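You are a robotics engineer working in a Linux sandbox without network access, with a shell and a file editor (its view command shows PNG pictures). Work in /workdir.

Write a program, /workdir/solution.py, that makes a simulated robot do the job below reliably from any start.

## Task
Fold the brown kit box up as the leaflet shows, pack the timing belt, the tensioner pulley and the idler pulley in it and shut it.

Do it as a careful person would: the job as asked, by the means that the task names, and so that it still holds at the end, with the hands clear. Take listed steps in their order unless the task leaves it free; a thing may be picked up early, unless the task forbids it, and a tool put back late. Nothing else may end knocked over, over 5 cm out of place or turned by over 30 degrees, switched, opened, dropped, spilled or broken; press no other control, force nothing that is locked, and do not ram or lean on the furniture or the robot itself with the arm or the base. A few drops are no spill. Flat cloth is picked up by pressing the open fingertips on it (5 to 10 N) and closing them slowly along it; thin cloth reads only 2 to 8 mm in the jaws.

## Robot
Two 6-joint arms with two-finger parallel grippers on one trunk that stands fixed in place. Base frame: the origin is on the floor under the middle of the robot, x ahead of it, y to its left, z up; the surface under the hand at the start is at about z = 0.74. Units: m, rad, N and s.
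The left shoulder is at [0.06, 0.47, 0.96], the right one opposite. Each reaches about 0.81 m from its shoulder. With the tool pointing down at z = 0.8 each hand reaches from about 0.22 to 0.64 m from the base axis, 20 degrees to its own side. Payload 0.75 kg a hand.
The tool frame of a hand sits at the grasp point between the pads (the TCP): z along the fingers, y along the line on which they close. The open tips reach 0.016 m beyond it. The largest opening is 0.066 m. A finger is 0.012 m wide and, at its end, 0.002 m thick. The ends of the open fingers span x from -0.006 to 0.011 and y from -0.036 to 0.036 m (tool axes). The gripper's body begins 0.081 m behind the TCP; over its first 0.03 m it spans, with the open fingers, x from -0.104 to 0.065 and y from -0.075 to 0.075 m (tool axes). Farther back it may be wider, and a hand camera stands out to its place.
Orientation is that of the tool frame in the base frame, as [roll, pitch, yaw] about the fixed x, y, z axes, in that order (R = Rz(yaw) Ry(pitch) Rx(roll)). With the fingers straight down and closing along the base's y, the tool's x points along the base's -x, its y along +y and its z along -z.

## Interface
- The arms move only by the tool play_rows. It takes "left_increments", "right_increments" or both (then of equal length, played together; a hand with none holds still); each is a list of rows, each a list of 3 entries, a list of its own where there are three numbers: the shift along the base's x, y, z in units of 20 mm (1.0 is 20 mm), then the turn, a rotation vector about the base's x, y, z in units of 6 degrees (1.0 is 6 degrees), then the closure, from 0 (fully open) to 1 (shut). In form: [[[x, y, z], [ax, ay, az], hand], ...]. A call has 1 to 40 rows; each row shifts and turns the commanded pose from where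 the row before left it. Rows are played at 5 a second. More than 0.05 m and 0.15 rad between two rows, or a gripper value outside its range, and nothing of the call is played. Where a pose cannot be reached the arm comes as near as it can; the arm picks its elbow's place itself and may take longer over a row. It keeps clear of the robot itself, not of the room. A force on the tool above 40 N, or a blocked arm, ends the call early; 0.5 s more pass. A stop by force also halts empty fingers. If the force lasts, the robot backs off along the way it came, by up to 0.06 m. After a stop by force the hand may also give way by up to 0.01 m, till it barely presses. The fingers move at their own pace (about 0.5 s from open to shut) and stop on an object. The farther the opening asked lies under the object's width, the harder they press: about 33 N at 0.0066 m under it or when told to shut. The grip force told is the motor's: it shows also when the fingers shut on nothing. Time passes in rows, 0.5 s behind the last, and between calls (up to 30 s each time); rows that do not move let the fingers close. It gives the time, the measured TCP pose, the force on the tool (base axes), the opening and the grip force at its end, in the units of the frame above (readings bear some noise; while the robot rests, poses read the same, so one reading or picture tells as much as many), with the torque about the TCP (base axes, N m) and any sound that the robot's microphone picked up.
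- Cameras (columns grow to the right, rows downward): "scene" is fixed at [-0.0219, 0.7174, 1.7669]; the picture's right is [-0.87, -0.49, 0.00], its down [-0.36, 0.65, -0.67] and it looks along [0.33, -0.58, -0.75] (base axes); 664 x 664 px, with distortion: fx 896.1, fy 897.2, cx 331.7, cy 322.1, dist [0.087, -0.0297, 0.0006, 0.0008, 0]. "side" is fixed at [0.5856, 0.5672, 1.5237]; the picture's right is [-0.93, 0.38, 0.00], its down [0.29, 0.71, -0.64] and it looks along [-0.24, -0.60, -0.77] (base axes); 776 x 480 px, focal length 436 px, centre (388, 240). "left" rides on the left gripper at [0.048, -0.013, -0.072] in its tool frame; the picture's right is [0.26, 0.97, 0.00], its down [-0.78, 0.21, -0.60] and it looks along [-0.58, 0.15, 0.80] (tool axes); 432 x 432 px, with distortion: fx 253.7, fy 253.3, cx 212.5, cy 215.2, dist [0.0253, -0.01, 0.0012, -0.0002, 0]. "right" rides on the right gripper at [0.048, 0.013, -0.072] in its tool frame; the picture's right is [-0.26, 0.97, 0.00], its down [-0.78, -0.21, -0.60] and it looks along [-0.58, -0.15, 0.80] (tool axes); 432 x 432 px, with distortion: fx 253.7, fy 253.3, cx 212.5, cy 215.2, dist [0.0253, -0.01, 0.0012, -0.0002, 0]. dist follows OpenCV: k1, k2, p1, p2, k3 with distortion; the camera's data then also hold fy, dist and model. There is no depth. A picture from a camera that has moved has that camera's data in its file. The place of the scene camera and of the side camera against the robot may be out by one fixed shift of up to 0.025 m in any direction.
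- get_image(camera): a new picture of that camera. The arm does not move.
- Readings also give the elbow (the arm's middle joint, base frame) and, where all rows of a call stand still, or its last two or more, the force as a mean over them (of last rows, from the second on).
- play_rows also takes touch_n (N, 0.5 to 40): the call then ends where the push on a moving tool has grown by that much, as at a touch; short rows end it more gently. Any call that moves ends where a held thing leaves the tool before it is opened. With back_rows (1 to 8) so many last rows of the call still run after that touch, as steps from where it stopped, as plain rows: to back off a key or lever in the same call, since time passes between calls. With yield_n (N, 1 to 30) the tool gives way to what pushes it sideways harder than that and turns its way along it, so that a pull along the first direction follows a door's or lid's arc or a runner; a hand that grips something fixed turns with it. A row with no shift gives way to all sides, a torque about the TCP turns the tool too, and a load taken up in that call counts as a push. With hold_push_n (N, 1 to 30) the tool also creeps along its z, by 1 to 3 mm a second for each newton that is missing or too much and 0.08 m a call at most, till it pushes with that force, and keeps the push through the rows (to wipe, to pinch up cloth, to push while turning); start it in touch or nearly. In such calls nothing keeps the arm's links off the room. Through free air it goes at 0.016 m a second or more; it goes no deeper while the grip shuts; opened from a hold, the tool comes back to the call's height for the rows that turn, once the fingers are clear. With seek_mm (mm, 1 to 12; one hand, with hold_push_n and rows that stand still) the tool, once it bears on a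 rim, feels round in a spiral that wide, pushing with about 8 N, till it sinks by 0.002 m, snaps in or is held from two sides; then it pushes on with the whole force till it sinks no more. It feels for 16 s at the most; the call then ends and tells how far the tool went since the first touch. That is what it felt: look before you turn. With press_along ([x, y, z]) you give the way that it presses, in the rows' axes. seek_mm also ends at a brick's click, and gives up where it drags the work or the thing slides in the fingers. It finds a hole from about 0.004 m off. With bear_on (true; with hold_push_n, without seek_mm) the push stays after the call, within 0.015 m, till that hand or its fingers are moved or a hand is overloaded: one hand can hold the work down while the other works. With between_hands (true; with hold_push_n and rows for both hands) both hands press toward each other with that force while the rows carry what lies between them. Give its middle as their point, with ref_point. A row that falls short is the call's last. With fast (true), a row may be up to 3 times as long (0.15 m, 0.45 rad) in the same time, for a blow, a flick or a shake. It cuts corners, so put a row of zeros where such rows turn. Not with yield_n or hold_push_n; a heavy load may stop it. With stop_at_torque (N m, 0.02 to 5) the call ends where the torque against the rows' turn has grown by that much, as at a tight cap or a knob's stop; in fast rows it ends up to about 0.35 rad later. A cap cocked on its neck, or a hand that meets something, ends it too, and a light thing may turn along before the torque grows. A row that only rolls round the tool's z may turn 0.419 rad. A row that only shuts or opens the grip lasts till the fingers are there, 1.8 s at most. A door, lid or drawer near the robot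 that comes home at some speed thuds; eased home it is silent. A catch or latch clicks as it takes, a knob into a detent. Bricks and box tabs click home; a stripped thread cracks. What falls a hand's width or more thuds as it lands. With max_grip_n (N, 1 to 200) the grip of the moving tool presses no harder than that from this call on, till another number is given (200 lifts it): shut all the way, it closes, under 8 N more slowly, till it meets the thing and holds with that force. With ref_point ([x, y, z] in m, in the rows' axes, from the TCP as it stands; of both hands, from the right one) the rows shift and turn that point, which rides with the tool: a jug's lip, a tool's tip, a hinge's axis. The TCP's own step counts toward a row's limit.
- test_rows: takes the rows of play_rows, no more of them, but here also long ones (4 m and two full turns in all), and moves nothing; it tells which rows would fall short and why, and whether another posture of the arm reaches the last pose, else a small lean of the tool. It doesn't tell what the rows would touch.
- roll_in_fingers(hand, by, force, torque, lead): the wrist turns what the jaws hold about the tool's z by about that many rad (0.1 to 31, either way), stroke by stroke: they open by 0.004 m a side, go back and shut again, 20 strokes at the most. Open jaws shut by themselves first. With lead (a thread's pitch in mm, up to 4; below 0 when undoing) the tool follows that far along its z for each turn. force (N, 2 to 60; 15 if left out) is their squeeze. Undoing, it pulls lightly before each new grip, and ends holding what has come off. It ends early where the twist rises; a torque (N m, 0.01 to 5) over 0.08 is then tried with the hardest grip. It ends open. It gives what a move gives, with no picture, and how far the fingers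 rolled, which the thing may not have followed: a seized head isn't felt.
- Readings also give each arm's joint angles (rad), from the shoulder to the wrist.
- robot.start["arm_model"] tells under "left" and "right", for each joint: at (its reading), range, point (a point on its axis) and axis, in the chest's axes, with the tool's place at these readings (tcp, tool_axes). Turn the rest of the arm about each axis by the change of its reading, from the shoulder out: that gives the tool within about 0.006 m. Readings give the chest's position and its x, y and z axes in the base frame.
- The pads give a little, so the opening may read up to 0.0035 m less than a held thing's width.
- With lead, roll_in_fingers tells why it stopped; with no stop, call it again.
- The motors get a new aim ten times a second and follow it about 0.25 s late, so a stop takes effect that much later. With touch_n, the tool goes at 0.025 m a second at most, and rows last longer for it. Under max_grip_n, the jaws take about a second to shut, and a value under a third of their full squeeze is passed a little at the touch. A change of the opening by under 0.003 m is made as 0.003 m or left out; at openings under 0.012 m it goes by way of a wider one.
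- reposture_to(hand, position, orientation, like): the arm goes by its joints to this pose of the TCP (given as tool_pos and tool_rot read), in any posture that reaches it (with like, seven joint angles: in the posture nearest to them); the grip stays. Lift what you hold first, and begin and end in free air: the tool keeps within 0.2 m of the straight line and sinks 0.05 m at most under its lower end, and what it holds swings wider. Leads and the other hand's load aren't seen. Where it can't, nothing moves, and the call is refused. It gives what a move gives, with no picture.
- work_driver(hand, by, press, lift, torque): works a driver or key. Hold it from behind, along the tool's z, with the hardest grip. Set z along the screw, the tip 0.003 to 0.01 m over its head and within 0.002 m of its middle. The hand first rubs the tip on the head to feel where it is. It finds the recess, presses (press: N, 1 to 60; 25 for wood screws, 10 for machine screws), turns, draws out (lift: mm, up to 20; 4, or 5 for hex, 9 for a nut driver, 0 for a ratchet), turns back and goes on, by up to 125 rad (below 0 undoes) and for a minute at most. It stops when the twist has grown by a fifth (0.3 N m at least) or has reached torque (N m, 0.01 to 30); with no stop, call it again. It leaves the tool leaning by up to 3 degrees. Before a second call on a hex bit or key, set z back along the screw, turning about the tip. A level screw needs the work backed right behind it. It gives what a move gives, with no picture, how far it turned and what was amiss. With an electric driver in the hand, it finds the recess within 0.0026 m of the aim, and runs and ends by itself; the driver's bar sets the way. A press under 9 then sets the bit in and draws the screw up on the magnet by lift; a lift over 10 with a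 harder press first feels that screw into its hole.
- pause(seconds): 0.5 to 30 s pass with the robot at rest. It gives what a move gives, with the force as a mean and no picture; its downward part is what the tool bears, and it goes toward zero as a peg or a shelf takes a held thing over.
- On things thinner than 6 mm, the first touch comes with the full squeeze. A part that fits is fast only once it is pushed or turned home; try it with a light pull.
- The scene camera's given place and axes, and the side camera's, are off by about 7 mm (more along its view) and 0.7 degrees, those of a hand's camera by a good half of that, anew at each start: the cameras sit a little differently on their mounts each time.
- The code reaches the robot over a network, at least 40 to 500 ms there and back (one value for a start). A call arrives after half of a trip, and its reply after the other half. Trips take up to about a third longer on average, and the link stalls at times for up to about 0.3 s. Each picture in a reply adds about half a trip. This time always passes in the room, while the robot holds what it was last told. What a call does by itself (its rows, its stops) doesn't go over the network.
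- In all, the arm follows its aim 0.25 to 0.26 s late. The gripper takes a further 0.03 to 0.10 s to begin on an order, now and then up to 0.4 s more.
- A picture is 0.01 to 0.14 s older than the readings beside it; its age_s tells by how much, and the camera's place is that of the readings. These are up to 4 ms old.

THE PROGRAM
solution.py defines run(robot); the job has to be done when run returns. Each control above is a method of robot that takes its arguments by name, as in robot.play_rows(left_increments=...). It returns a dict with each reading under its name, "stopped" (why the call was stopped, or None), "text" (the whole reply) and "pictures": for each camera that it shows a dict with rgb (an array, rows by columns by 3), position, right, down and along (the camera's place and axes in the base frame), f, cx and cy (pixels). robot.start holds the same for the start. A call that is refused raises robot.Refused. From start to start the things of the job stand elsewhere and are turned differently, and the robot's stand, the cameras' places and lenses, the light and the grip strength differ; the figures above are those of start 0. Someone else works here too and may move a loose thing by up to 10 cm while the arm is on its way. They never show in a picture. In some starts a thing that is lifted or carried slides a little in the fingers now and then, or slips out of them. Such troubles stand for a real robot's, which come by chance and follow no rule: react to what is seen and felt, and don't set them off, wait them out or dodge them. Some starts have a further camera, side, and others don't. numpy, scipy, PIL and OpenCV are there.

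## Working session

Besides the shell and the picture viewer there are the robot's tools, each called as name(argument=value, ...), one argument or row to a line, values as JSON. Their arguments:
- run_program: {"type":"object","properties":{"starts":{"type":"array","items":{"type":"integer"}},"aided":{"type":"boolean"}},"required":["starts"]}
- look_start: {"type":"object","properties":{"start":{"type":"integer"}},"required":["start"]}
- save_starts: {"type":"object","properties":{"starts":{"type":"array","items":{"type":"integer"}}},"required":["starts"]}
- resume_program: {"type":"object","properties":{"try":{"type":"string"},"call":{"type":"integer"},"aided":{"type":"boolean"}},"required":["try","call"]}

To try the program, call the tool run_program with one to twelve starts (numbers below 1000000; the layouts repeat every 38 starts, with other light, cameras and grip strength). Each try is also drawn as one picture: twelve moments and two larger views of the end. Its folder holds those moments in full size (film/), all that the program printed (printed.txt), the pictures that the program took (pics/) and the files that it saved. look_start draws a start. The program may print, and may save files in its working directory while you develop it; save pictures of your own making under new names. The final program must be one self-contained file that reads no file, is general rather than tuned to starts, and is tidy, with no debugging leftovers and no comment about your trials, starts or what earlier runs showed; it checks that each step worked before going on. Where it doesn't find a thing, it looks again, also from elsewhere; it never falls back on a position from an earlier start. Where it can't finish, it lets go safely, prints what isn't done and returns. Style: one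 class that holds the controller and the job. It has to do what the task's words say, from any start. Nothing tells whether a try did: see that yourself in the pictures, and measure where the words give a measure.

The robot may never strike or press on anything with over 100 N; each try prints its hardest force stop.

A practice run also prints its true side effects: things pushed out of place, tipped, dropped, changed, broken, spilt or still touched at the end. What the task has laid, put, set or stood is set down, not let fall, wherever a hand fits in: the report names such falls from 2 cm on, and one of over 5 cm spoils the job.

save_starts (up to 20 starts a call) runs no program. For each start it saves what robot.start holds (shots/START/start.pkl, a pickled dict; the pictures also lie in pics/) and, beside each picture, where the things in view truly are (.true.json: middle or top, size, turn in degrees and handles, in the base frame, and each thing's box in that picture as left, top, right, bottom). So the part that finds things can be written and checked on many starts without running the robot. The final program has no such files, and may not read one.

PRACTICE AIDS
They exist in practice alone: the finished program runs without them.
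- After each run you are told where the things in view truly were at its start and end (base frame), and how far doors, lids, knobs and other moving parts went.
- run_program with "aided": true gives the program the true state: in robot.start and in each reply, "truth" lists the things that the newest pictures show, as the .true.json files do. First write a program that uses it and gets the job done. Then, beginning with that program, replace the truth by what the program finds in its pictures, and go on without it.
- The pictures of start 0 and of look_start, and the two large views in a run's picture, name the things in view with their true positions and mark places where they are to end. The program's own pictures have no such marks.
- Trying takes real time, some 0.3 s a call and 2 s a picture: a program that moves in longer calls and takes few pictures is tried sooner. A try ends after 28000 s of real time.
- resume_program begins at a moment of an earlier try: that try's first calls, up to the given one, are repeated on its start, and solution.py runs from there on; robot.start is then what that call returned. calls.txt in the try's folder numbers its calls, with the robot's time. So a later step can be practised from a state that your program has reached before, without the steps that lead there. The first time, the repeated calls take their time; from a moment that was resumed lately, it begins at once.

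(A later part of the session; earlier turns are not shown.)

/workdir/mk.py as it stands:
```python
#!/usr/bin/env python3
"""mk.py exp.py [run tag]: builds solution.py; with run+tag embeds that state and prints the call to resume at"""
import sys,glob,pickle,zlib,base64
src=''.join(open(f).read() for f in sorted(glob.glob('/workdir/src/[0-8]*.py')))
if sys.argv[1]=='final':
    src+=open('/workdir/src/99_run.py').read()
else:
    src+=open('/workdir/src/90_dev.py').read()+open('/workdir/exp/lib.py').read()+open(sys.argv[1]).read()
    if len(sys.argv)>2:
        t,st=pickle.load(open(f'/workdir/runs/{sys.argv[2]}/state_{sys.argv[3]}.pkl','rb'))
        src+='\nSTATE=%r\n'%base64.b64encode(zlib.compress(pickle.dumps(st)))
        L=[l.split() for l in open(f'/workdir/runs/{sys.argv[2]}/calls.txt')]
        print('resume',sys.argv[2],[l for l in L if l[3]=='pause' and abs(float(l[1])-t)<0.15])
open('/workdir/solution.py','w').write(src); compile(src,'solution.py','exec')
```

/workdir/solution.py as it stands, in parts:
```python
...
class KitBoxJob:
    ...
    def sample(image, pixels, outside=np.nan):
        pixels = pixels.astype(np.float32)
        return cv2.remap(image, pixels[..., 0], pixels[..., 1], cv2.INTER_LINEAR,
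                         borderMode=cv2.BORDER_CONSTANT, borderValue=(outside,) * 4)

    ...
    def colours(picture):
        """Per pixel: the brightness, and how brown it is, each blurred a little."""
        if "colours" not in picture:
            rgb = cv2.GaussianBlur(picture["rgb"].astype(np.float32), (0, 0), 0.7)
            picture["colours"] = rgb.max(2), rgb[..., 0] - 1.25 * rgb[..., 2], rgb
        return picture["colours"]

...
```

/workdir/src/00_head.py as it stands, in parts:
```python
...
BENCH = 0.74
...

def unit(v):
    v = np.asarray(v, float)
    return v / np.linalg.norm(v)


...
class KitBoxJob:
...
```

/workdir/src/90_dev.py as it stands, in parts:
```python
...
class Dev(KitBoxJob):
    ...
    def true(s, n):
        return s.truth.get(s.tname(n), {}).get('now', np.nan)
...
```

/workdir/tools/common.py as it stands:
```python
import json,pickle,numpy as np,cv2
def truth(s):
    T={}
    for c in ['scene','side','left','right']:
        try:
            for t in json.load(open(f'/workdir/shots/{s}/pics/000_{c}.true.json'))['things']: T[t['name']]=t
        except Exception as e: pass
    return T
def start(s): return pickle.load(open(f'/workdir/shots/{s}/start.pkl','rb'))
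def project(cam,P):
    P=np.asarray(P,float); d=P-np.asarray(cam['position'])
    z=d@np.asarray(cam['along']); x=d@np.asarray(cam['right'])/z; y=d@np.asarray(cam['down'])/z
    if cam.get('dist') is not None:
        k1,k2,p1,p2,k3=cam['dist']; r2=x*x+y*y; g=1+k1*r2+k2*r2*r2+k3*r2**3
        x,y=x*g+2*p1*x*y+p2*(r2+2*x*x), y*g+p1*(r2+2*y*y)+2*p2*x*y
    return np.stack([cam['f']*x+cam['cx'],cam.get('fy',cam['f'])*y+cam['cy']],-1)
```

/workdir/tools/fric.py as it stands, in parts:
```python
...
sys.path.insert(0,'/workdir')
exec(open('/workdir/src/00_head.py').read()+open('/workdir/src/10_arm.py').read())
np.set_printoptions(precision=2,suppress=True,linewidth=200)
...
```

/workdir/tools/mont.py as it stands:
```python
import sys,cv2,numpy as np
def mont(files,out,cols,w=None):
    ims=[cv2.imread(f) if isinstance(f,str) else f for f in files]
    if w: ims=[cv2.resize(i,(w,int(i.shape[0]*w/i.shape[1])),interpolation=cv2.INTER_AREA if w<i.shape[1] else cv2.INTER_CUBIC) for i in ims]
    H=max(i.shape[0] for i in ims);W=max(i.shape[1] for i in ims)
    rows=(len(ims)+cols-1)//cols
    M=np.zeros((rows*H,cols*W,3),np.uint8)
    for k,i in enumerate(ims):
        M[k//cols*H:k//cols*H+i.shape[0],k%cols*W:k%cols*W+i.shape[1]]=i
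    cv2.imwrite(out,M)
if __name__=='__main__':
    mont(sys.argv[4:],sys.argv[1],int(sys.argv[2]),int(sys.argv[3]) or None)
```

View /workdir/v/a.png

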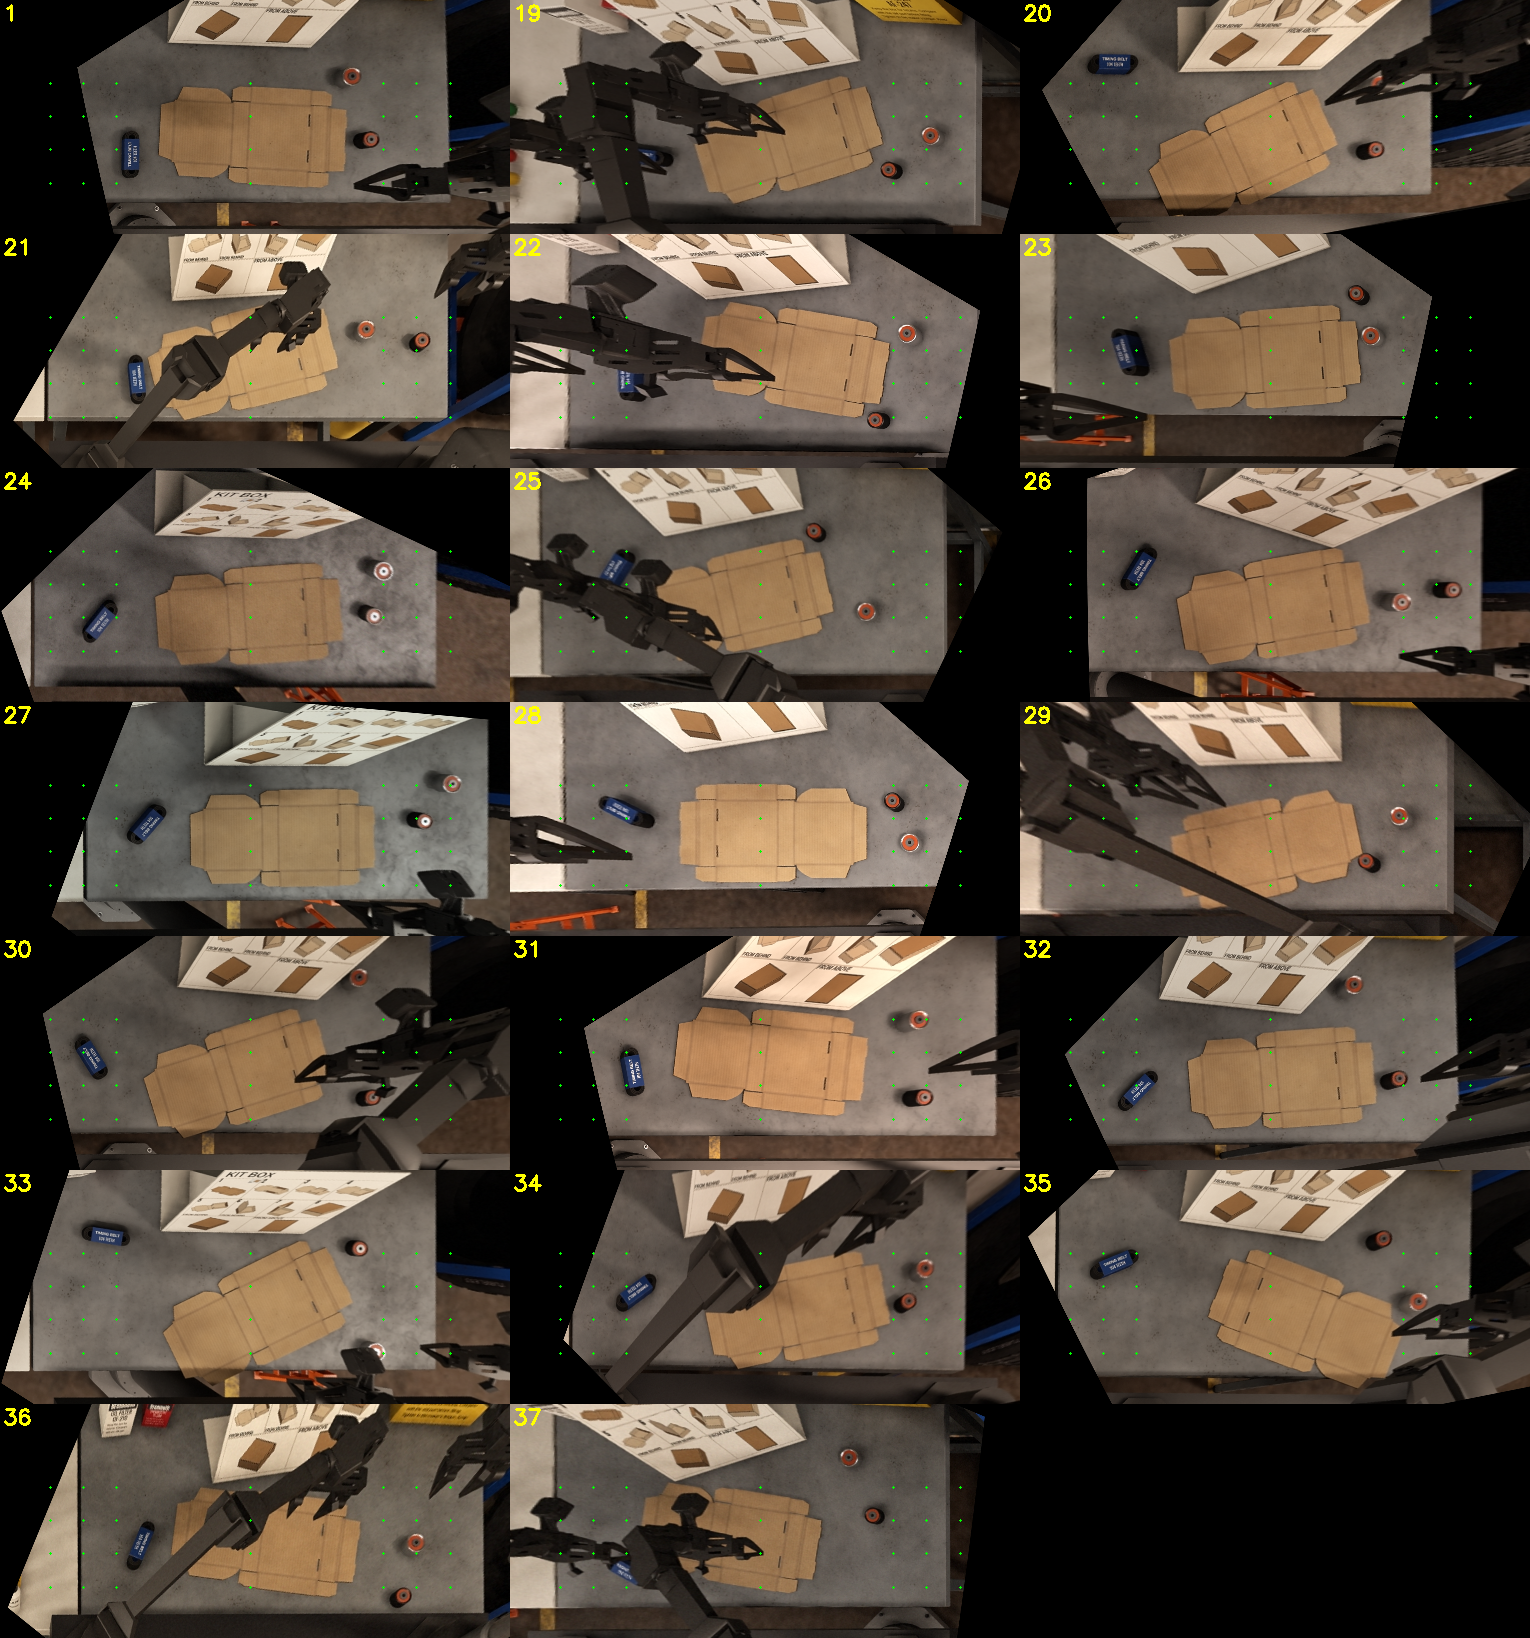

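```bash
cd /workdir && ls runs/053_start1/pics/*.png | xargs -n1 basename | tr '\n' ' '; P=runs/053_start1/pics; python3 tools/mont.py v/a.png 4 380 $(ls $P/*left.png $P/*right.png | sort | tail -7) $(ls $P/*scene.png | tail -1); python3 - <<'EOF'
import json
for t in json.load(open('/workdir/shots/1/pics/000_scene.true.json'))['things']:
    if 'kit' not in t['name']: print(t)
EOF
```

```text
298_scene.png 307_left.png 322_left.png 329_scene.png 344_scene.png 345_left.png 347_left.png 357_left.png 359_right.png 370_right.png 372_right.png 383_right.png 384_scene.png {'name': 'timing belt', 'centre': [0.381, 0.353, 0.751], 'size': [0.137, 0.043, 0.022], 'yaw': -1.0, 'tilt': 0, 'foot_top_z': [0.74, 0.762], 'box': [238, 531, 363, 597]}
{'name': 'tensioner pulley', 'centre': [0.606, -0.284, 0.751], 'size': [0.054, 0.054, 0.022], 'yaw': -124.0, 'tilt': 0, 'foot_top_z': [0.74, 0.762], 'box': [251, 186, 283, 214]}
{'name': 'idler pulley', 'centre': [0.423, -0.333, 0.751], 'size': [0.048, 0.048, 0.022], 'yaw': -152.0, 'tilt': 0, 'foot_top_z': [0.74, 0.762], 'box': [361, 183, 388, 208]}
```

View /workdir/v/a.png

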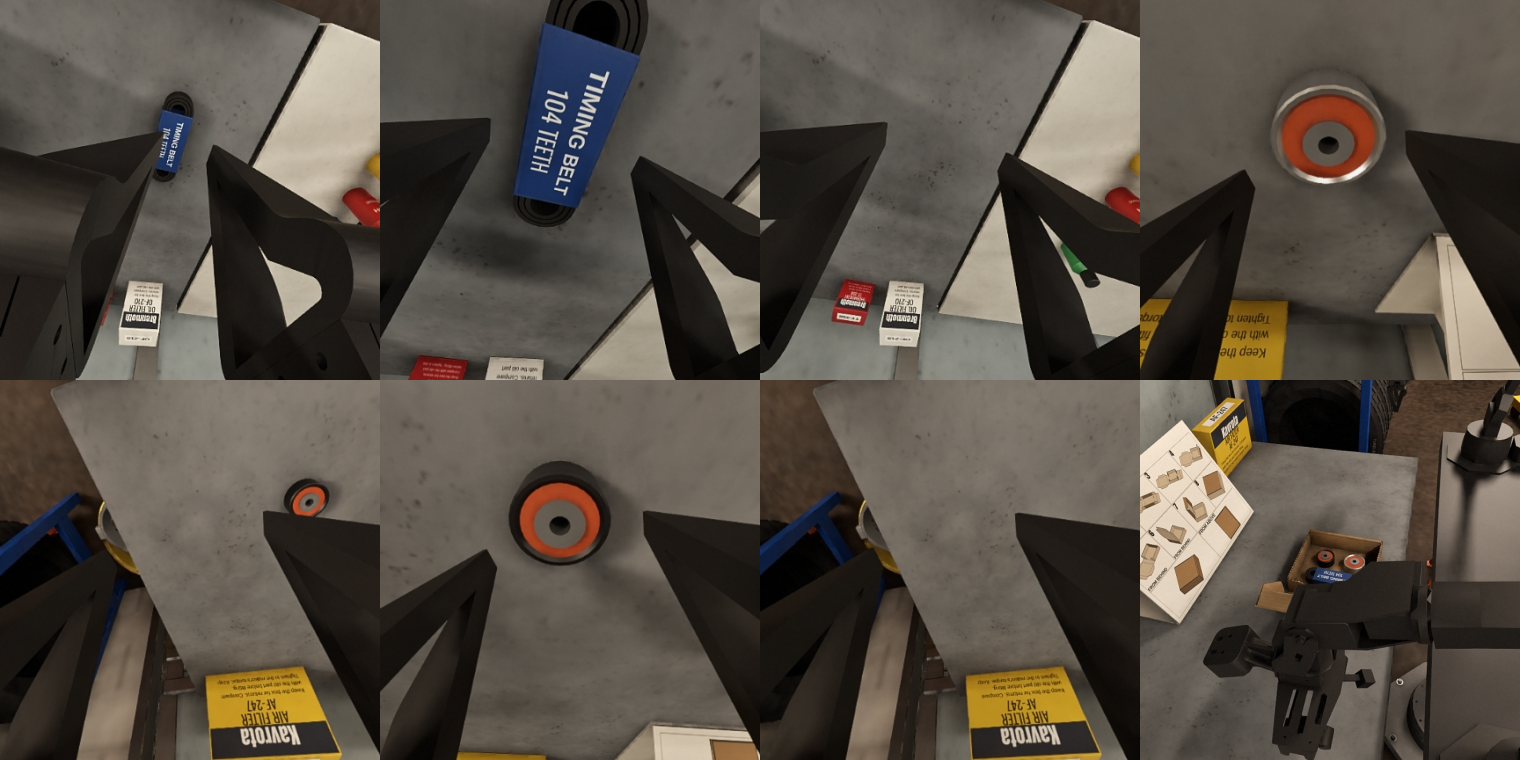

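```bash
cd /workdir && cat > src/27_items.py <<'EOF'

    # ------------------------------------------------------------ finding the parts

    def match_part(self, name, picture, centre, span):
        """The best match for a part's colour and shape, seen from above, in a region: (score, [x, y, yaw])."""
        part, cell, half = PARTS[name], 0.0015, 42
        xs, ys = (c + cell * np.arange(-int(s / cell) - half, int(s / cell) + half + 1) for c, s in zip(centre, span))
        plane = np.stack([*np.meshgrid(xs, ys), np.full((len(ys), len(xs)), BENCH + PART_HEIGHT)], -1)
        r, g, b = (self.colours(picture)[2] + 10).transpose(2, 0, 1)
        tint = (np.log(r / g) - 0.3) / 0.45 if part.ring else (np.log(b / r) - 0.1) / 0.5
        evidence = self.sample(np.clip(tint, 0, 1).astype(np.float32), self.project(picture, plane), 0)
        x, y = np.meshgrid(*[cell * np.arange(-half, half + 1)] * 2)

        def scores(depth, margin):
            template = np.clip(0.5 + depth / cell, 0, 1).astype(np.float32)
            inside = (depth > -margin).astype(np.float32)
            template = (template - template.sum() / inside.sum()) * inside
            total, squares = (cv2.matchTemplate(e, inside, cv2.TM_CCORR) for e in (evidence, evidence ** 2))
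            spread = np.maximum(squares - total ** 2 / inside.sum(), 0.01 * inside.sum())
            return cv2.matchTemplate(evidence, template, cv2.TM_CCORR) / np.sqrt(spread * (template ** 2).sum())

        def best(score, yaw=0.0):
            row, column = np.unravel_index(score.argmax(), score.shape)
            return score[row, column], (xs[column + half], ys[row + half], yaw)

        def sleeve(yaw):
            along, across = x * np.cos(yaw) + y * np.sin(yaw), y * np.cos(yaw) - x * np.sin(yaw)
            return best(scores(np.minimum(SLEEVE / 2 - np.abs(along), part.width / 2 - np.abs(across)), 0.011), yaw)

        if part.ring:
            rings = {n: scores(np.minimum(p.ring - np.hypot(x, y), np.hypot(x, y) - 0.5 * p.ring), 0.012)
                     for n, p in PARTS.items() if p.ring}
            likeliest = {n: cv2.dilate(score, np.ones((13, 13))) for n, score in rings.items()}
            return best(np.where(likeliest[name] >= np.maximum(*likeliest.values()), rings[name], 0))
        evidence = cv2.morphologyEx(evidence, cv2.MORPH_CLOSE, cv2.getStructuringElement(cv2.MORPH_ELLIPSE, (7, 7)))
        yaw = max(map(sleeve, np.radians(np.arange(-90, 90, 12))))[1][2]
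        return max(map(sleeve, yaw + np.radians(np.arange(-8, 9, 2))))
EOF
python3 - <<'EOF'
import re
p='/workdir/src/00_head.py'; t=open(p).read()
t=t.replace('''def unit(v):''','''class Part(NamedTuple):
    """A thing to pack: the hand on whose side it lies, its width and the radius of its orange ring (m), the grip (N)."""
    hand: str
    width: float
    ring: float
    grip: float


PARTS = {"timing belt": Part("left", 0.043, 0.0, 14), "tensioner pulley": Part("right", 0.054, 0.0225, 25),
         "idler pulley": Part("right", 0.048, 0.019, 25)}
PART_HEIGHT, SLEEVE = 0.022, 0.086


def unit(v):''',1)
open(p,'w').write(t)
EOF
./mk.py exp/e36.py; cat > tools/t9.py <<'EOF'
import sys,numpy as np,cv2,time
sys.path.insert(0,'/workdir'); sys.path.insert(0,'/workdir/tools')
import solution as S
from common import *
for n in range(38):
    st=start(n); s=S.KitBoxJob(type('R',(),{'start':st})); T=truth(n); o=f'{n:2d}'
    for name,part in S.PARTS.items():
        o+=' |'
        for c in ('scene','side'):
            p=dict(st['pictures'][c],name=c); p['axes']=np.column_stack([p['right'],p['down'],p['along']]); p['position']=np.array(p['position'])
            m=1 if part.hand=='left' else -1
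            sc,(x,y,a)=s.match_part(name,p,(0.5,m*0.36),(0.27,0.28)); e=np.hypot(x-T[name]['centre'][0],y-T[name]['centre'][1])*1e3
            o+=f' {sc:.2f}/{e:<3.0f}'+('' if part.ring else '%3.0f'%((np.degrees(a)-T[name]['yaw']+90)%180-90))
    print(o)
EOF
time python3 tools/t9.py
```

```text
 0 | 0.76/30  -1 0.67/9   -1 | 0.92/42  0.65/98  | 0.33/296 0.35/336
 1 | 0.69/18  -1 0.75/15   3 | 0.90/8   0.96/21  | 0.24/31  0.33/359
 2 | 0.84/7    1 0.71/21   1 | 0.80/8   0.92/123 | 0.62/9   0.22/140
 3 | 0.59/17   1 0.52/17 -25 | 0.89/26  0.95/8   | 0.25/454 0.25/419
 4 | 0.58/10  -1 0.67/11  -1 | 0.93/15  0.84/196 | 0.19/199 0.25/186
 5 | 0.77/5   -1 0.76/26   1 | 0.86/94  0.86/10  | 0.23/64  0.40/309
 6 | 0.66/24  -1 0.68/28   1 | 0.93/19  0.29/19  | 0.37/210 0.57/200
 7 | 0.56/17   5 0.55/6   -1 | 0.84/23  0.76/163 | 0.25/162 0.27/140
 8 | 0.66/15  -3 0.54/15  11 | 0.54/161 0.73/63  | 0.55/122 0.40/46 
 9 | 0.62/17  -1 0.69/6    1 | 0.72/150 0.67/22  | 0.22/164 0.24/139
10 | 0.79/11  -2 0.61/13   0 | 0.94/10  0.66/75  | 0.20/300 0.32/93 
11 | 0.83/8    0 0.70/25   0 | 0.86/18  0.74/25  | 0.25/129 0.28/1  
12 | 0.65/29   0 0.54/5  -12 | 0.90/25  0.92/19  | 0.41/116 0.44/295
13 | 0.73/19   1 0.75/29   1 | 0.81/6   0.95/9   | 0.27/30  0.17/177
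14 | 0.66/14  -2 0.74/2    0 | 0.85/17  0.86/10  | 0.34/443 0.35/432
15 | 0.06/48  82 0.53/29   4 | 0.93/7   0.91/13  | 0.21/385 0.19/330
16 | 0.75/12   0 0.61/16   2 | 0.91/288 0.90/16  | 0.21/273 0.19/36 
17 | 0.64/6    0 0.56/29   2 | 0.94/3   0.78/43  | 0.29/244 0.37/257
18 | 0.63/7   -1 0.55/22  31 | 0.88/14  0.65/212 | 0.26/387 0.36/226
19 | 0.44/32 -18 0.52/6  -28 | 0.92/13  0.92/18  | 0.21/39  0.18/15 
20 | 0.63/11   0 0.66/19  -2 | 0.77/161 0.94/12  | 0.49/220 0.19/177
21 | 0.82/17   0 0.56/7  -14 | 0.92/15  0.92/152 | 0.40/137 0.36/111
22 | 0.65/7  -54 0.68/13  72 | 0.93/10  0.67/249 | 0.19/27  0.63/291
23 | 0.80/30  -3 0.79/21  -1 | 0.94/25  0.90/31  | 0.18/41  0.23/136
24 | 0.63/5    1 0.68/10   1 | 0.45/19  0.74/134 | 0.22/167 0.22/23 
25 | 0.68/21   3 0.58/32  13 | 0.93/4   0.94/274 | 0.20/30  0.18/30 
26 | 0.53/11   5 0.55/24  -1 | 0.79/41  0.71/33  | 0.36/281 0.25/18 
27 | 0.62/20   1 0.62/6   -1 | 0.67/33  0.71/153 | 0.33/353 0.39/126
28 | 0.69/29   2 0.70/10   4 | 0.94/17  0.87/135 | 0.19/37  0.25/32 
29 | 0.00/423-81 0.62/10  -1 | 0.91/186 0.69/145 | 0.27/391 0.50/195
30 | 0.67/16   0 0.65/15  -2 | 0.87/22  0.96/7   | 0.25/7   0.39/282
31 | 0.64/18   0 0.68/3    0 | 0.84/65  0.56/10  | 0.33/394 0.43/263
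32 | 0.86/15   1 0.58/18   1 | 0.85/16  0.95/17  | 0.22/268 0.45/265
33 | 0.81/11  -1 0.60/14  -5 | 0.82/318 0.72/317 | 0.36/388 0.24/29 
34 | 0.61/22   1 0.66/27   1 | 0.82/21  0.75/79  | 0.27/109 0.78/141
35 | 0.69/29  -1 0.85/16  -1 | 0.87/53  0.72/186 | 0.26/214 0.45/227
36 | 0.78/9    1 0.64/63 -57 | 0.90/167 0.94/29  | 0.23/501 0.19/59 
37 | 0.62/28  -3 0.47/34  47 | 0.91/11  0.94/14  | 0.19/22  0.18/28 
real	0m14.910s
user	0m13.791s
sys	0m1.309s
```

```bash
cd /workdir && cat > tools/t10.py <<'EOF'
import sys,numpy as np,cv2,pickle
sys.path.insert(0,'/workdir'); sys.path.insert(0,'/workdir/tools')
import solution as S
from common import *
L=pickle.load(open('runs/053_start1/pics.pkl','rb'))
s=S.KitBoxJob(type('R',(),{'start':start(1)}))
for i,name in ((-5,'tensioner pulley'),(-3,'idler pulley'),(-7,'timing belt')):
    p,T,st,rd=L[i]; s.errors=st['errors']; c=np.array(T[name]['centre'][:2])+st['off'][:2]
    sc,(x,y,a)=s.match_part('tensioner pulley' if i>-7 else name,p,c,(0.02,0.02)); print(p['name'],sc,np.round((np.array([x,y])-c)*1e3,1),np.degrees(a))
    R=np.arange(0,30 if i>-7 else 50,1.0)*1e-3; A=np.linspace(0,6.28,60) if i>-7 else a+np.array([0,np.pi])
    P=np.stack([x+R[:,None]*np.cos(A),y+R[:,None]*np.sin(A),0.762+0*R[:,None]*A],-1)
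    r,g,b=(s.sample(s.colours(p)[2],s.project(p,P))+10).transpose(2,0,1); print(np.round(np.log(r/g if i>-7 else b/r).mean(1)*10).astype(int))
rows=[]
for c in ('scene','side'):
  for name in ('tensioner pulley','idler pulley'):
    row=[]
    for n in (0,2,6,7,9,14,24,27,31,33,34,35,36,37):
        st=start(n); s=S.KitBoxJob(type('R',(),{'start':st})); T=truth(n)
        p=dict(st['pictures'][c],name=c); p['axes']=np.column_stack([p['right'],p['down'],p['along']]); p['position']=np.array(p['position'])
        g=np.arange(-55,55)*1e-3; P=np.stack([*np.meshgrid(g+T[name]['centre'][0],g+T[name]['centre'][1]),np.full((110,110),0.762)],-1)
        row.append(s.sample(p['rgb'],s.project(p,P),0)[...,::-1])
    rows.append(np.hstack(row))
cv2.imwrite('v/a.png',np.vstack(rows))
EOF
python3 tools/t10.py
```

```text
right 0.920421 [-1.5  0. ] 0.0
[0 1 1 1 1 1 1 1 1 1 1 2 4 7 8 9 9 9 9 9 9 7 4 2 1 1 1 1 1 1]
right 0.076979496 [10.5 -1.5] 0.0
[1 1 1 3 4 4 5 5 4 4 3 3 3 3 3 2 2 2 2 3 3 3 3 3 3 3 3 2 2 2]
left 0.9453572 [3. 0.] 0.0
[10 10 10 10 10 10 10 10 10  9 10 10 10 10 10 10 10 10 10  9  9  9 10  9  9  9  9  9  9  9  9  9  9  9  9  9  9  9  9  9  9  9  8  7  6  5  0  0  0  0]
```

View /workdir/v/a.png

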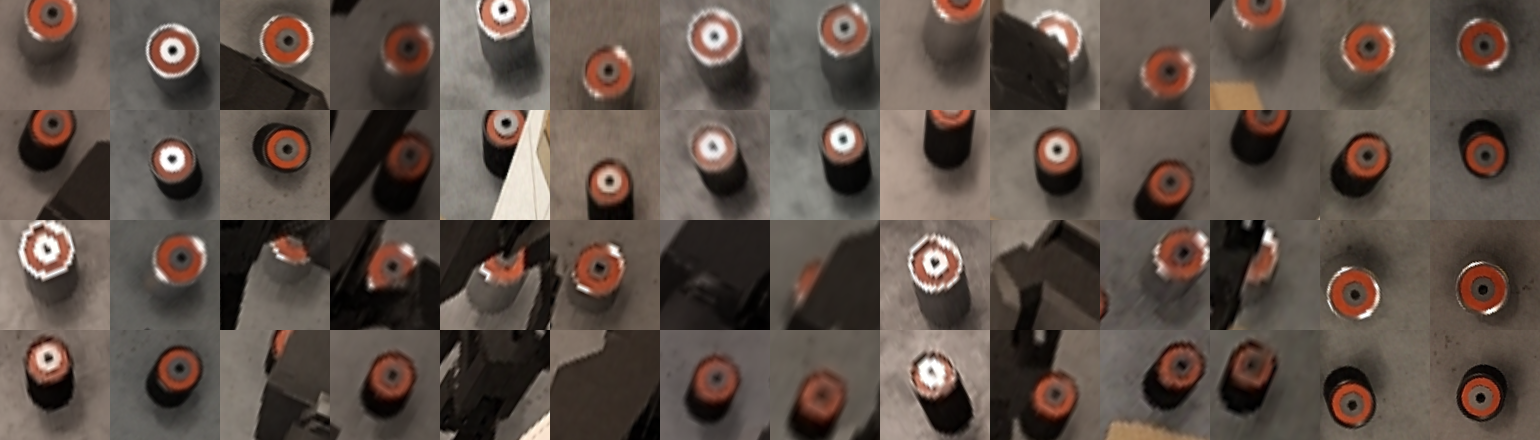

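```bash
cd /workdir && cat > src/27_items.py <<'EOF'

    # ------------------------------------------------------------ finding the parts

    def match_part(self, name, picture, centre, span):
        """The best match for a part's colour and shape, seen from above, in a region: (score, (x, y, yaw))."""
        cell, half = 0.0015, 42
        xs, ys = (c + cell * np.arange(-int(s / cell) - half, int(s / cell) + half + 1) for c, s in zip(centre, span))
        plane = np.stack([*np.meshgrid(xs, ys), np.full((len(ys), len(xs)), BENCH + PART_HEIGHT)], -1)
        r, g, b = (self.sample(self.colours(picture)[2], self.project(picture, plane), 0) + 10).transpose(2, 0, 1)
        x, y = np.meshgrid(*[cell * np.arange(-half, half + 1)] * 2)

        def scores(tint, depth):
            shape, near = np.clip(0.5 + depth / cell, 0, 1).astype(np.float32), (depth > -0.011).astype(np.float32)
            shape = (shape - shape.sum() / near.sum()) * near
            total, squares = (cv2.matchTemplate(t, near, cv2.TM_CCORR) for t in (tint, tint ** 2))
            spread = np.maximum(squares - total ** 2 / near.sum(), 0.012 * near.sum())
            return cv2.matchTemplate(tint, shape, cv2.TM_CCORR) / np.sqrt(spread * (shape ** 2).sum())

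        if name == BELT:
            blue = cv2.morphologyEx(np.clip(2 * np.log(b / r) - 0.2, 0, 1), cv2.MORPH_CLOSE, np.ones((7, 7)))

            def sleeve(yaw):
                along, across = x * np.cos(yaw) + y * np.sin(yaw), y * np.cos(yaw) - x * np.sin(yaw)
                score = scores(blue, np.minimum(SLEEVE / 2 - np.abs(along), PARTS[BELT].width / 2 - np.abs(across)))
                row, column = np.unravel_index(score.argmax(), score.shape)
                return score[row, column], (xs[column + half], ys[row + half], yaw)

            yaw = max(map(sleeve, np.radians(np.arange(-90, 90, 12))))[1][2]
            return max(map(sleeve, yaw + np.radians(np.arange(-8, 9, 2))))

        radius = np.hypot(x, y)
        orange = np.clip((np.log(r / g) - 0.4 * np.abs(np.log(g / b)) - 0.08) / 0.45, 0, 1)
        score = scores(orange, np.minimum(RING[1] - radius, radius - RING[0]))
        for _ in range(3):
            row, column = np.unravel_index(score.argmax(), score.shape)
            red = r[row:row + 2 * half + 1, column:column + 2 * half + 1]
            ring, rim = red[np.abs(radius - np.mean(RING)) < 0.003], red[np.abs(radius - 0.024) < 0.001]
            if (np.percentile(rim, 35) < 0.42 * np.median(ring)) == (name == IDLER):
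                return score[row, column], (xs[column + half], ys[row + half], 0.0)
            cv2.circle(score, (int(column), int(row)), 26, 0, -1)
        return 0.0, (*centre, 0.0)
EOF
python3 - <<'EOF'
p='/workdir/src/00_head.py'; t=open(p).read()
a=t.index('class Part('); b=t.index('def unit(v)')
t=t[:a]+'''class Part(NamedTuple):
    """A thing to pack: the hand on whose side it lies, its width and length (m), and the grip that it takes (N)."""
    hand: str
    width: float
    length: float
    grip: float


BELT, TENSIONER, IDLER = "timing belt", "tensioner pulley", "idler pulley"
PARTS = {BELT: Part("left", 0.043, 0.137, 14), TENSIONER: Part("right", 0.054, 0.054, 25),
         IDLER: Part("right", 0.048, 0.048, 25)}
PART_HEIGHT, SLEEVE, RING = 0.022, 0.090, (0.0115, 0.0208)


'''+t[b:]
open(p,'w').write(t)
EOF
./mk.py exp/e36.py >/dev/null; sed -i "s/'' if part.ring else/'' if name!=S.BELT else/" tools/t9.py; python3 tools/t9.py | cut -c1-3,32-
```

```text
 0 0.83/42  0.78/26  | 0.78/41  0.32/335
 1 0.85/8   0.85/21  | 0.00/82  0.91/18 
 2 0.88/8   0.86/22  | 0.00/20  0.85/21 
 3 0.81/26  0.81/8   | 0.75/25  0.78/13 
 4 0.85/15  0.83/2   | 0.93/17  0.00/75 
 5 0.85/8   0.86/10  | 0.00/158 0.85/10 
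 6 0.88/19  0.48/42  | 0.93/20  0.00/165
 7 0.79/23  0.25/276 | 0.65/24  0.62/148
 8 0.49/160 0.64/63  | 0.00/91  0.00/91 
 9 0.82/149 0.35/336 | 0.00/232 0.63/160
10 0.82/11  0.74/32  | 0.90/13  0.00/83 
11 0.83/16  0.70/25  | 0.79/17  0.00/100
12 0.86/25  0.86/19  | 0.00/108 0.90/19 
13 0.82/6   0.82/9   | 0.00/125 0.93/4  
14 0.82/17  0.77/9   | 0.00/139 0.00/139
15 0.87/7   0.86/13  | 0.92/8   0.88/12 
16 0.85/20  0.87/16  | 0.85/19  0.79/18 
17 0.86/3   0.72/43  | 0.76/2   0.34/254
18 0.80/13  0.59/10  | 0.00/90  0.00/90 
19 0.87/13  0.85/18  | 0.89/13  0.85/18 
20 0.75/161 0.85/12  | 0.00/150 0.91/12 
21 0.88/15  0.38/267 | 0.79/14  0.92/16 
22 0.85/10  0.65/25  | 0.92/9   0.00/217
23 0.83/26  0.85/31  | 0.92/28  0.00/157
24 0.80/19  0.61/133 | 0.00/87  0.00/87 
25 0.87/4   0.85/11  | 0.84/2   0.89/6  
26 0.78/41  0.64/31  | 0.00/113 0.00/113
27 0.83/33  0.58/154 | 0.00/114 0.00/114
28 0.85/18  0.86/6   | 0.94/21  0.00/70 
29 0.86/24  0.63/145 | 0.00/131 0.00/131
30 0.82/22  0.81/7   | 0.75/21  0.78/12 
31 0.77/65  0.77/10  | 0.00/156 0.00/156
32 0.83/15  0.82/17  | 0.73/23  0.81/22 
33 0.81/317 0.33/512 | 0.66/299 0.59/15 
34 0.77/21  0.72/34  | 0.00/107 0.00/107
35 0.81/53  0.63/187 | 0.00/167 0.00/167
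36 0.84/10  0.86/29  | 0.79/12  0.86/30 
37 0.88/11  0.81/14  | 0.92/11  0.91/13 
```

```bash
cd /workdir && sed -i 's/            if (np.percentile(rim, 35) < 0.42 \* np.median(ring)) == (name == IDLER):/            self.dbg=[np.percentile(rim, q)\/np.median(ring) for q in (10,25,50)]\n            if name=="any" or (np.percentile(rim, 35) < 0.42 * np.median(ring)) == (name == IDLER):/; s/np.abs(radius - 0.024) < 0.001\]/np.abs(radius - 0.0235) < 0.0015]/' src/27_items.py && ./mk.py exp/e36.py >/dev/null; cat > tools/t11.py <<'EOF'
import sys,numpy as np,cv2,time
sys.path.insert(0,'/workdir'); sys.path.insert(0,'/workdir/tools')
import solution as S
from common import *
np.set_printoptions(precision=2,linewidth=220)
for name in (S.TENSIONER,S.IDLER):
  D=[]
  for n in range(38):
    st=start(n); s=S.KitBoxJob(type('R',(),{'start':st})); T=truth(n)
    for c in ('scene','side','right'):
        p=dict(st['pictures'][c],name='scene'); p['axes']=np.column_stack([p['right'],p['down'],p['along']]); p['position']=np.array(p['position'])
        sc,(x,y,a)=s.match_part('any',p,T[name]['centre'][:2],(0.04,0.04))
        if sc>0.7: D.append(s.dbg)
  print(name,len(D)); print(np.percentile(D,[0,5,10,25,50,75,90,95,100],axis=0).T)
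EOF
python3 tools/t11.py
```

```text
tensioner pulley 89
[[0.05 0.61 0.63 0.68 0.72 0.75 0.8  0.9  1.  ]
 [0.05 0.68 0.7  0.73 0.78 0.82 0.87 0.99 1.08]
 [0.74 0.77 0.79 0.84 0.89 0.93 0.98 1.08 1.21]]
idler pulley 84
[[0.05 0.17 0.19 0.22 0.25 0.3  0.35 0.38 0.48]
 [0.05 0.24 0.26 0.27 0.32 0.4  0.44 0.48 0.59]
 [0.27 0.31 0.32 0.35 0.43 0.52 0.58 0.62 0.75]]
```

```bash
cd /workdir && for r in 034 035 036 041 042 043; do echo "== $r"; cut -c1-170 runs/${r}_start1/printed.txt | grep -v '^ear' | tail -22; done
```

```text
== 034
90: tip [-102.6  -60.7   37. ] e[-4.5 -0.4 -3.7] F [-8.3 -4.2 -1. ] box [1. 0. 1.] 1 t0 | 78.6 28.4 0.0
twist: tip [-108.5  -57.3   39.4] e[-2.2  2.8 -1.1] F [-0.3  4.3 -5.7] box [ 1. -1.  1.] 2 t0 | 78.4 -19.4 0.0
150: tip [-64.  -58.7  26. ] e[-0.9  1.2  3.7] F [-6.1 -4.9 12.2] box [ 1. -1.  1.] 2 t0 | 139.7 -9.6 -8.3
168: tip [-59.5 -58.4  20.1] e[-1.4  1.5  9.2] F [-7.6 -5.7 20.6] box [ 1. -1.  1.] 2 t0 | 150.4 -39.7 -38.6
   pin F [-0.2, 0.6, 18.3]
back: tip [-108.6  -61.3   84.4] e[-1.3 -1.2 -1.9] F [ 0.8 -0.2 -2.1] box [ 2. -1.  1.] 2 t0 | 94.7 -40.9 -40.9
90: tip [ 98.4 -67.   31.7] e[ 0.4 -6.5 -8.6] F [10.9  2.4 -5.4] box [-3. -1.  1.] -1 t0 | 81.7 25.4 0.1
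twist: tip [ 98.4 -63.2  36.8] e[-7.  -3.1 -3.6] F [-3.2  0.1  2.3] box [-5. -2.  1.] -2 t0 | 89.4 -21.6 0.1
150: tip [ 69.5 -64.7  23.7] e[ 5.9 -4.4  0.8] F [ 3.8 -0.7  9.5] box [-5. -2.  1.] -2 t0 | 136.2 -4.0 -2.9
168: tip [ 70.  -64.2  20. ] e[11.1 -4.   8.1] F [ 2.7 -3.9 15.7] box [-5. -2.  1.] -2 t0 | 141.4 -15.7 -13.6
   pin F [0.4, -0.1, 18.3]
back: tip [106.3 -60.6  81.1] e[-2.2 -0.5 -4.7] F [ 0.9  0.4 -2.4] box [-5. -2.  1.] -2 t0 | 86.2 -3.3 -10.7
back: tip [  69.7 -114.4   89.3] e[-0.4 -0.8 -2.4] F [-0.7  0.9 -2.9] box [13.  9.  1.] 7 t0 | 86.4 54.5
TROUBLE ('front ear', 1) 54.5
== 035
grip: tip [ 107.1 -122.6   29.2] e[ 0.2  0.4 -0.4] F [-3.5 -1.8  1.6] box [0. 0. 1.] 1 t0 | 88.6 -14.3
   gap 0.0017
back: tip [ 66.4 -93.2  80.9] e[-1.6  1.3 -1.9] F [ 0.1  0.4 -2.6] box [ 0. -1.  1.] 1 t0 | 85.2 82.5
grip: tip [-107.7 -122.9   28.4] e[-0.8 -0.1 -1.2] F [2.4 1.9 0.8] box [-1. -0.  2.] -0 t0 | 88.5 -15.3
   gap 0.0017
back: tip [-67.8 -93.6  80.1] e[ 0.3  0.8 -2.7] F [ 0.7  0.4 -2.5] box [0. 0. 1.] -0 t0 | 84.9 82.3
back: tip [ 79.  111.5  93.6] e[ 3.4  2.2 -1.7] F [-0.7 -0.4 -3. ] box [-0.  2.  1.] 1 t0 | 77.1 85.9
back: tip [-55.2 114.   83.9] e[ 1.6  1.3 -2.9] F [-0.5  0.2 -2.9] box [0. 0. 1.] 1 t0 | 90.8 76.1
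== 036
nudge: tip [ 99.8 -51.   40.8] e[ 2.  -1.   0.5] F [ 6.5  4.5 -1.7] box [-11.   2.   2.] -1 t0 | 78.6
nudged: tip [119.  -50.   87.9] e[ 2.2  0.  -1.5] F [ 0.   0.4 -2.6] box [-11.   2.   2.] -1 t0 | 78.6
raised: tip [-98.2  11.   50.7] e[-1.6  0.9 -3.3] F [ 0.2  1.4 -3.4] box [-1.  6. 15.] -0 t6 | 0.6 0.0 0.0 84.3 78.6 82.3 82.4
lowered: tip [-94.9  12.5  26.6] e[1.6 2.5 0.6] F [ 1.6 -1.3 12.1] box [3. 6. 1.] -0 t0 | 7.7 4.1 3.4 90.0 78.6 82.3 82.4
50: tip [ -75.8 -155.1   68.1] e[ 2.2 -2.3 -1.7] F [-1.9 -4.8 -1.3] box [2. 7. 1.] -0 t0 | 34.6 11.5 10.2 89.1 78.6 84.4 82.4
set: tip [   1.1 -203.9   18.1] e[ 1.2  1.1 -1.9] F [-2.9 -0.4  2.3] box [2. 7. 1.] -0 t0 | 15.6 1.2 1.3 89.6 78.6 82.4 82.4
85: tip [   2.1 -104.2   90.3] e[ 2.1 -1.2 -1.1] F [-4.3 -4.9  1.6] box [0. 0. 1.] 1 t0 | 77.0 7.9 6.9 87.2 78.6 88.2 86.3
60: tip [  2.8 -60.8  78.7] e[2.6 1.6 2.8] F [-2.  -3.1  5.4] box [0. 0. 1.] 1 t0 | 90.6 35.6 13.9 87.2 78.6 91.2 95.7
90: tip [  2.4 -52.3  65.1] e[2.3 1.2 7.5] F [-5.1 -7.8 16.9] box [0. 0. 1.] 1 t0 | 90.7 53.5 17.3 87.1 82.0 93.6 97.9
120: tip [  2.9 -52.3  58.4] e[ 2.6  2.1 20.2] F [-14.3 -16.2  32.3] box [0. 0. 1.] 1 t0 | 91.3 56.3 22.9 86.7 83.0 111.8 98.9
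   >> stopped in row 4 (right hand): the force on the tool passed its limit at 40 N (the readings are from after the stop); the commanded pose is now the measured one
TROUBLE jam
== 041
126: tip [  2.  -52.5  29.7] e[ 2.  -0.1  1.8] F [-3.2 -3.9  7.8] box [0. 0. 1.] 1 t0 | 90.6 98.3 21.7
0.0429 1.2 [0.5, 1.5, 21.7]
   >> stopped in row 3 (right hand): the held thing left the tool; the commanded pose is now the measured one
152: tip [  4.4 -65.5  12.2] e[4.4 1.4 2.8] F [-7.1 -9.6  3.2] box [1. 1. 1.] 2 t0 | 90.5 98.1 54.8
0.029 4.1 [1.5, 0.7, 11.9]
low: tip [  7.3 -65.5   9.5] e[7.1 1.1 8. ] F [ -8.4 -11.8   8.2] box [2. 1. 1.] 2 t0 | 90.5 98.1 57.5
0.024: tip [  8.3 -67.7  10.5] e[8.1 3.5 8.7] F [2.3 2.2 1.5] box [3. 2. 1.] 3 t0 | 90.6 89.8 69.3
0.0261 13.7
0.018: tip [ 10.  -73.6  11.7] e[9.7 3.8 9.3] F [ 0.5 -0.8  1.5] box [4. 3. 1.] 3 t0 | 90.6 74.0 94.2
0.0194 10.6
0.012: tip [ 10.9 -79.7  12.8] e[10.5  3.8  9.7] F [2.3 1.7 2. ] box [4. 4. 1.] 3 t0 | 90.5 68.6 109.5
0.013 4.3
0: tip [ 11.  -81.2  13.3] e[10.7  4.7 10. ] F [-1.2 -3.7  1.8] box [4. 4. 2.] 3 t0 | 90.5 69.0 111.0
0.0107 30.2
wait: tip [ 11.1 -80.8  13.6] e[10.7  5.  10.3] F [-1.8 -3.7  1.6] box [4. 4. 2.] 3 t0 | 90.5 69.0 111.0
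0.0107 30.1
== 042
here: tip [  4.2 -84.6  13.5] e[ 0.6  2.9 -0.3] F [-4.5 -4.2  4.4] box [0. 0. 2.] 1 t0 | 90.5 69.1 110.9
8: tip [  4.2 -84.9  13. ] e[-0.3  2.4 -0.7] F [-2.6 -3.6 11.3] box [0. 0. 1.] 1 t0 | 90.5 69.3 110.7
0.0104 None
16: tip [  4.3 -84.9  12.9] e[-0.2  2.7 -0.3] F [ 0.7 -0.3 18.7] box [0. 0. 1.] 1 t0 | 90.5 69.5 110.6
0.0104 None
24: tip [  4.4 -84.9  12.6] e[-0.2  2.7 -0.5] F [ 0.8  0.2 28. ] box [0. 0. 1.] 1 t0 | 90.5 70.3 109.8
0.0104 None
32: tip [  4.6 -85.   11.5] e[-0.1  2.6 -1.3] F [-1.3 -1.9 35.1] box [0. 0. 1.] 1 t0 | 90.5 76.7 103.7
0.0104 None
   >> heard: click, click
open: tip [  4.4 -80.9   7.4] e[-0.4  1.9 -3.1] F [-2.5 -3.2  1.4] box [0. 0. 1.] 1 t0 | 89.5 79.1 99.8
== 043
   >> heard: click, click
crest: tip [ -1.  -90.3  50. ] e[-1.  -1.7 -2. ] F [ 3.4  3.1 25.2] box [0. 0. 2.] 1 t0 | 89.5 80.7 98.4
off: tip [ -0.4 -89.1  92.3] e[-0.5 -0.6  0.3] F [ 2.2  0.9 -1.4] box [-3. -3.  2.] 1 t0 | 89.5 80.8 98.2
lift: tip [  0.9 305.7 168.4] e[ 1.6  2.8 -3.6] F [ 4.2 -2.5 -1.9] box [0. 0. 1.] 1 t0 | 0.0 -0.0 0.0
TROUBLE back wall 0.0
```

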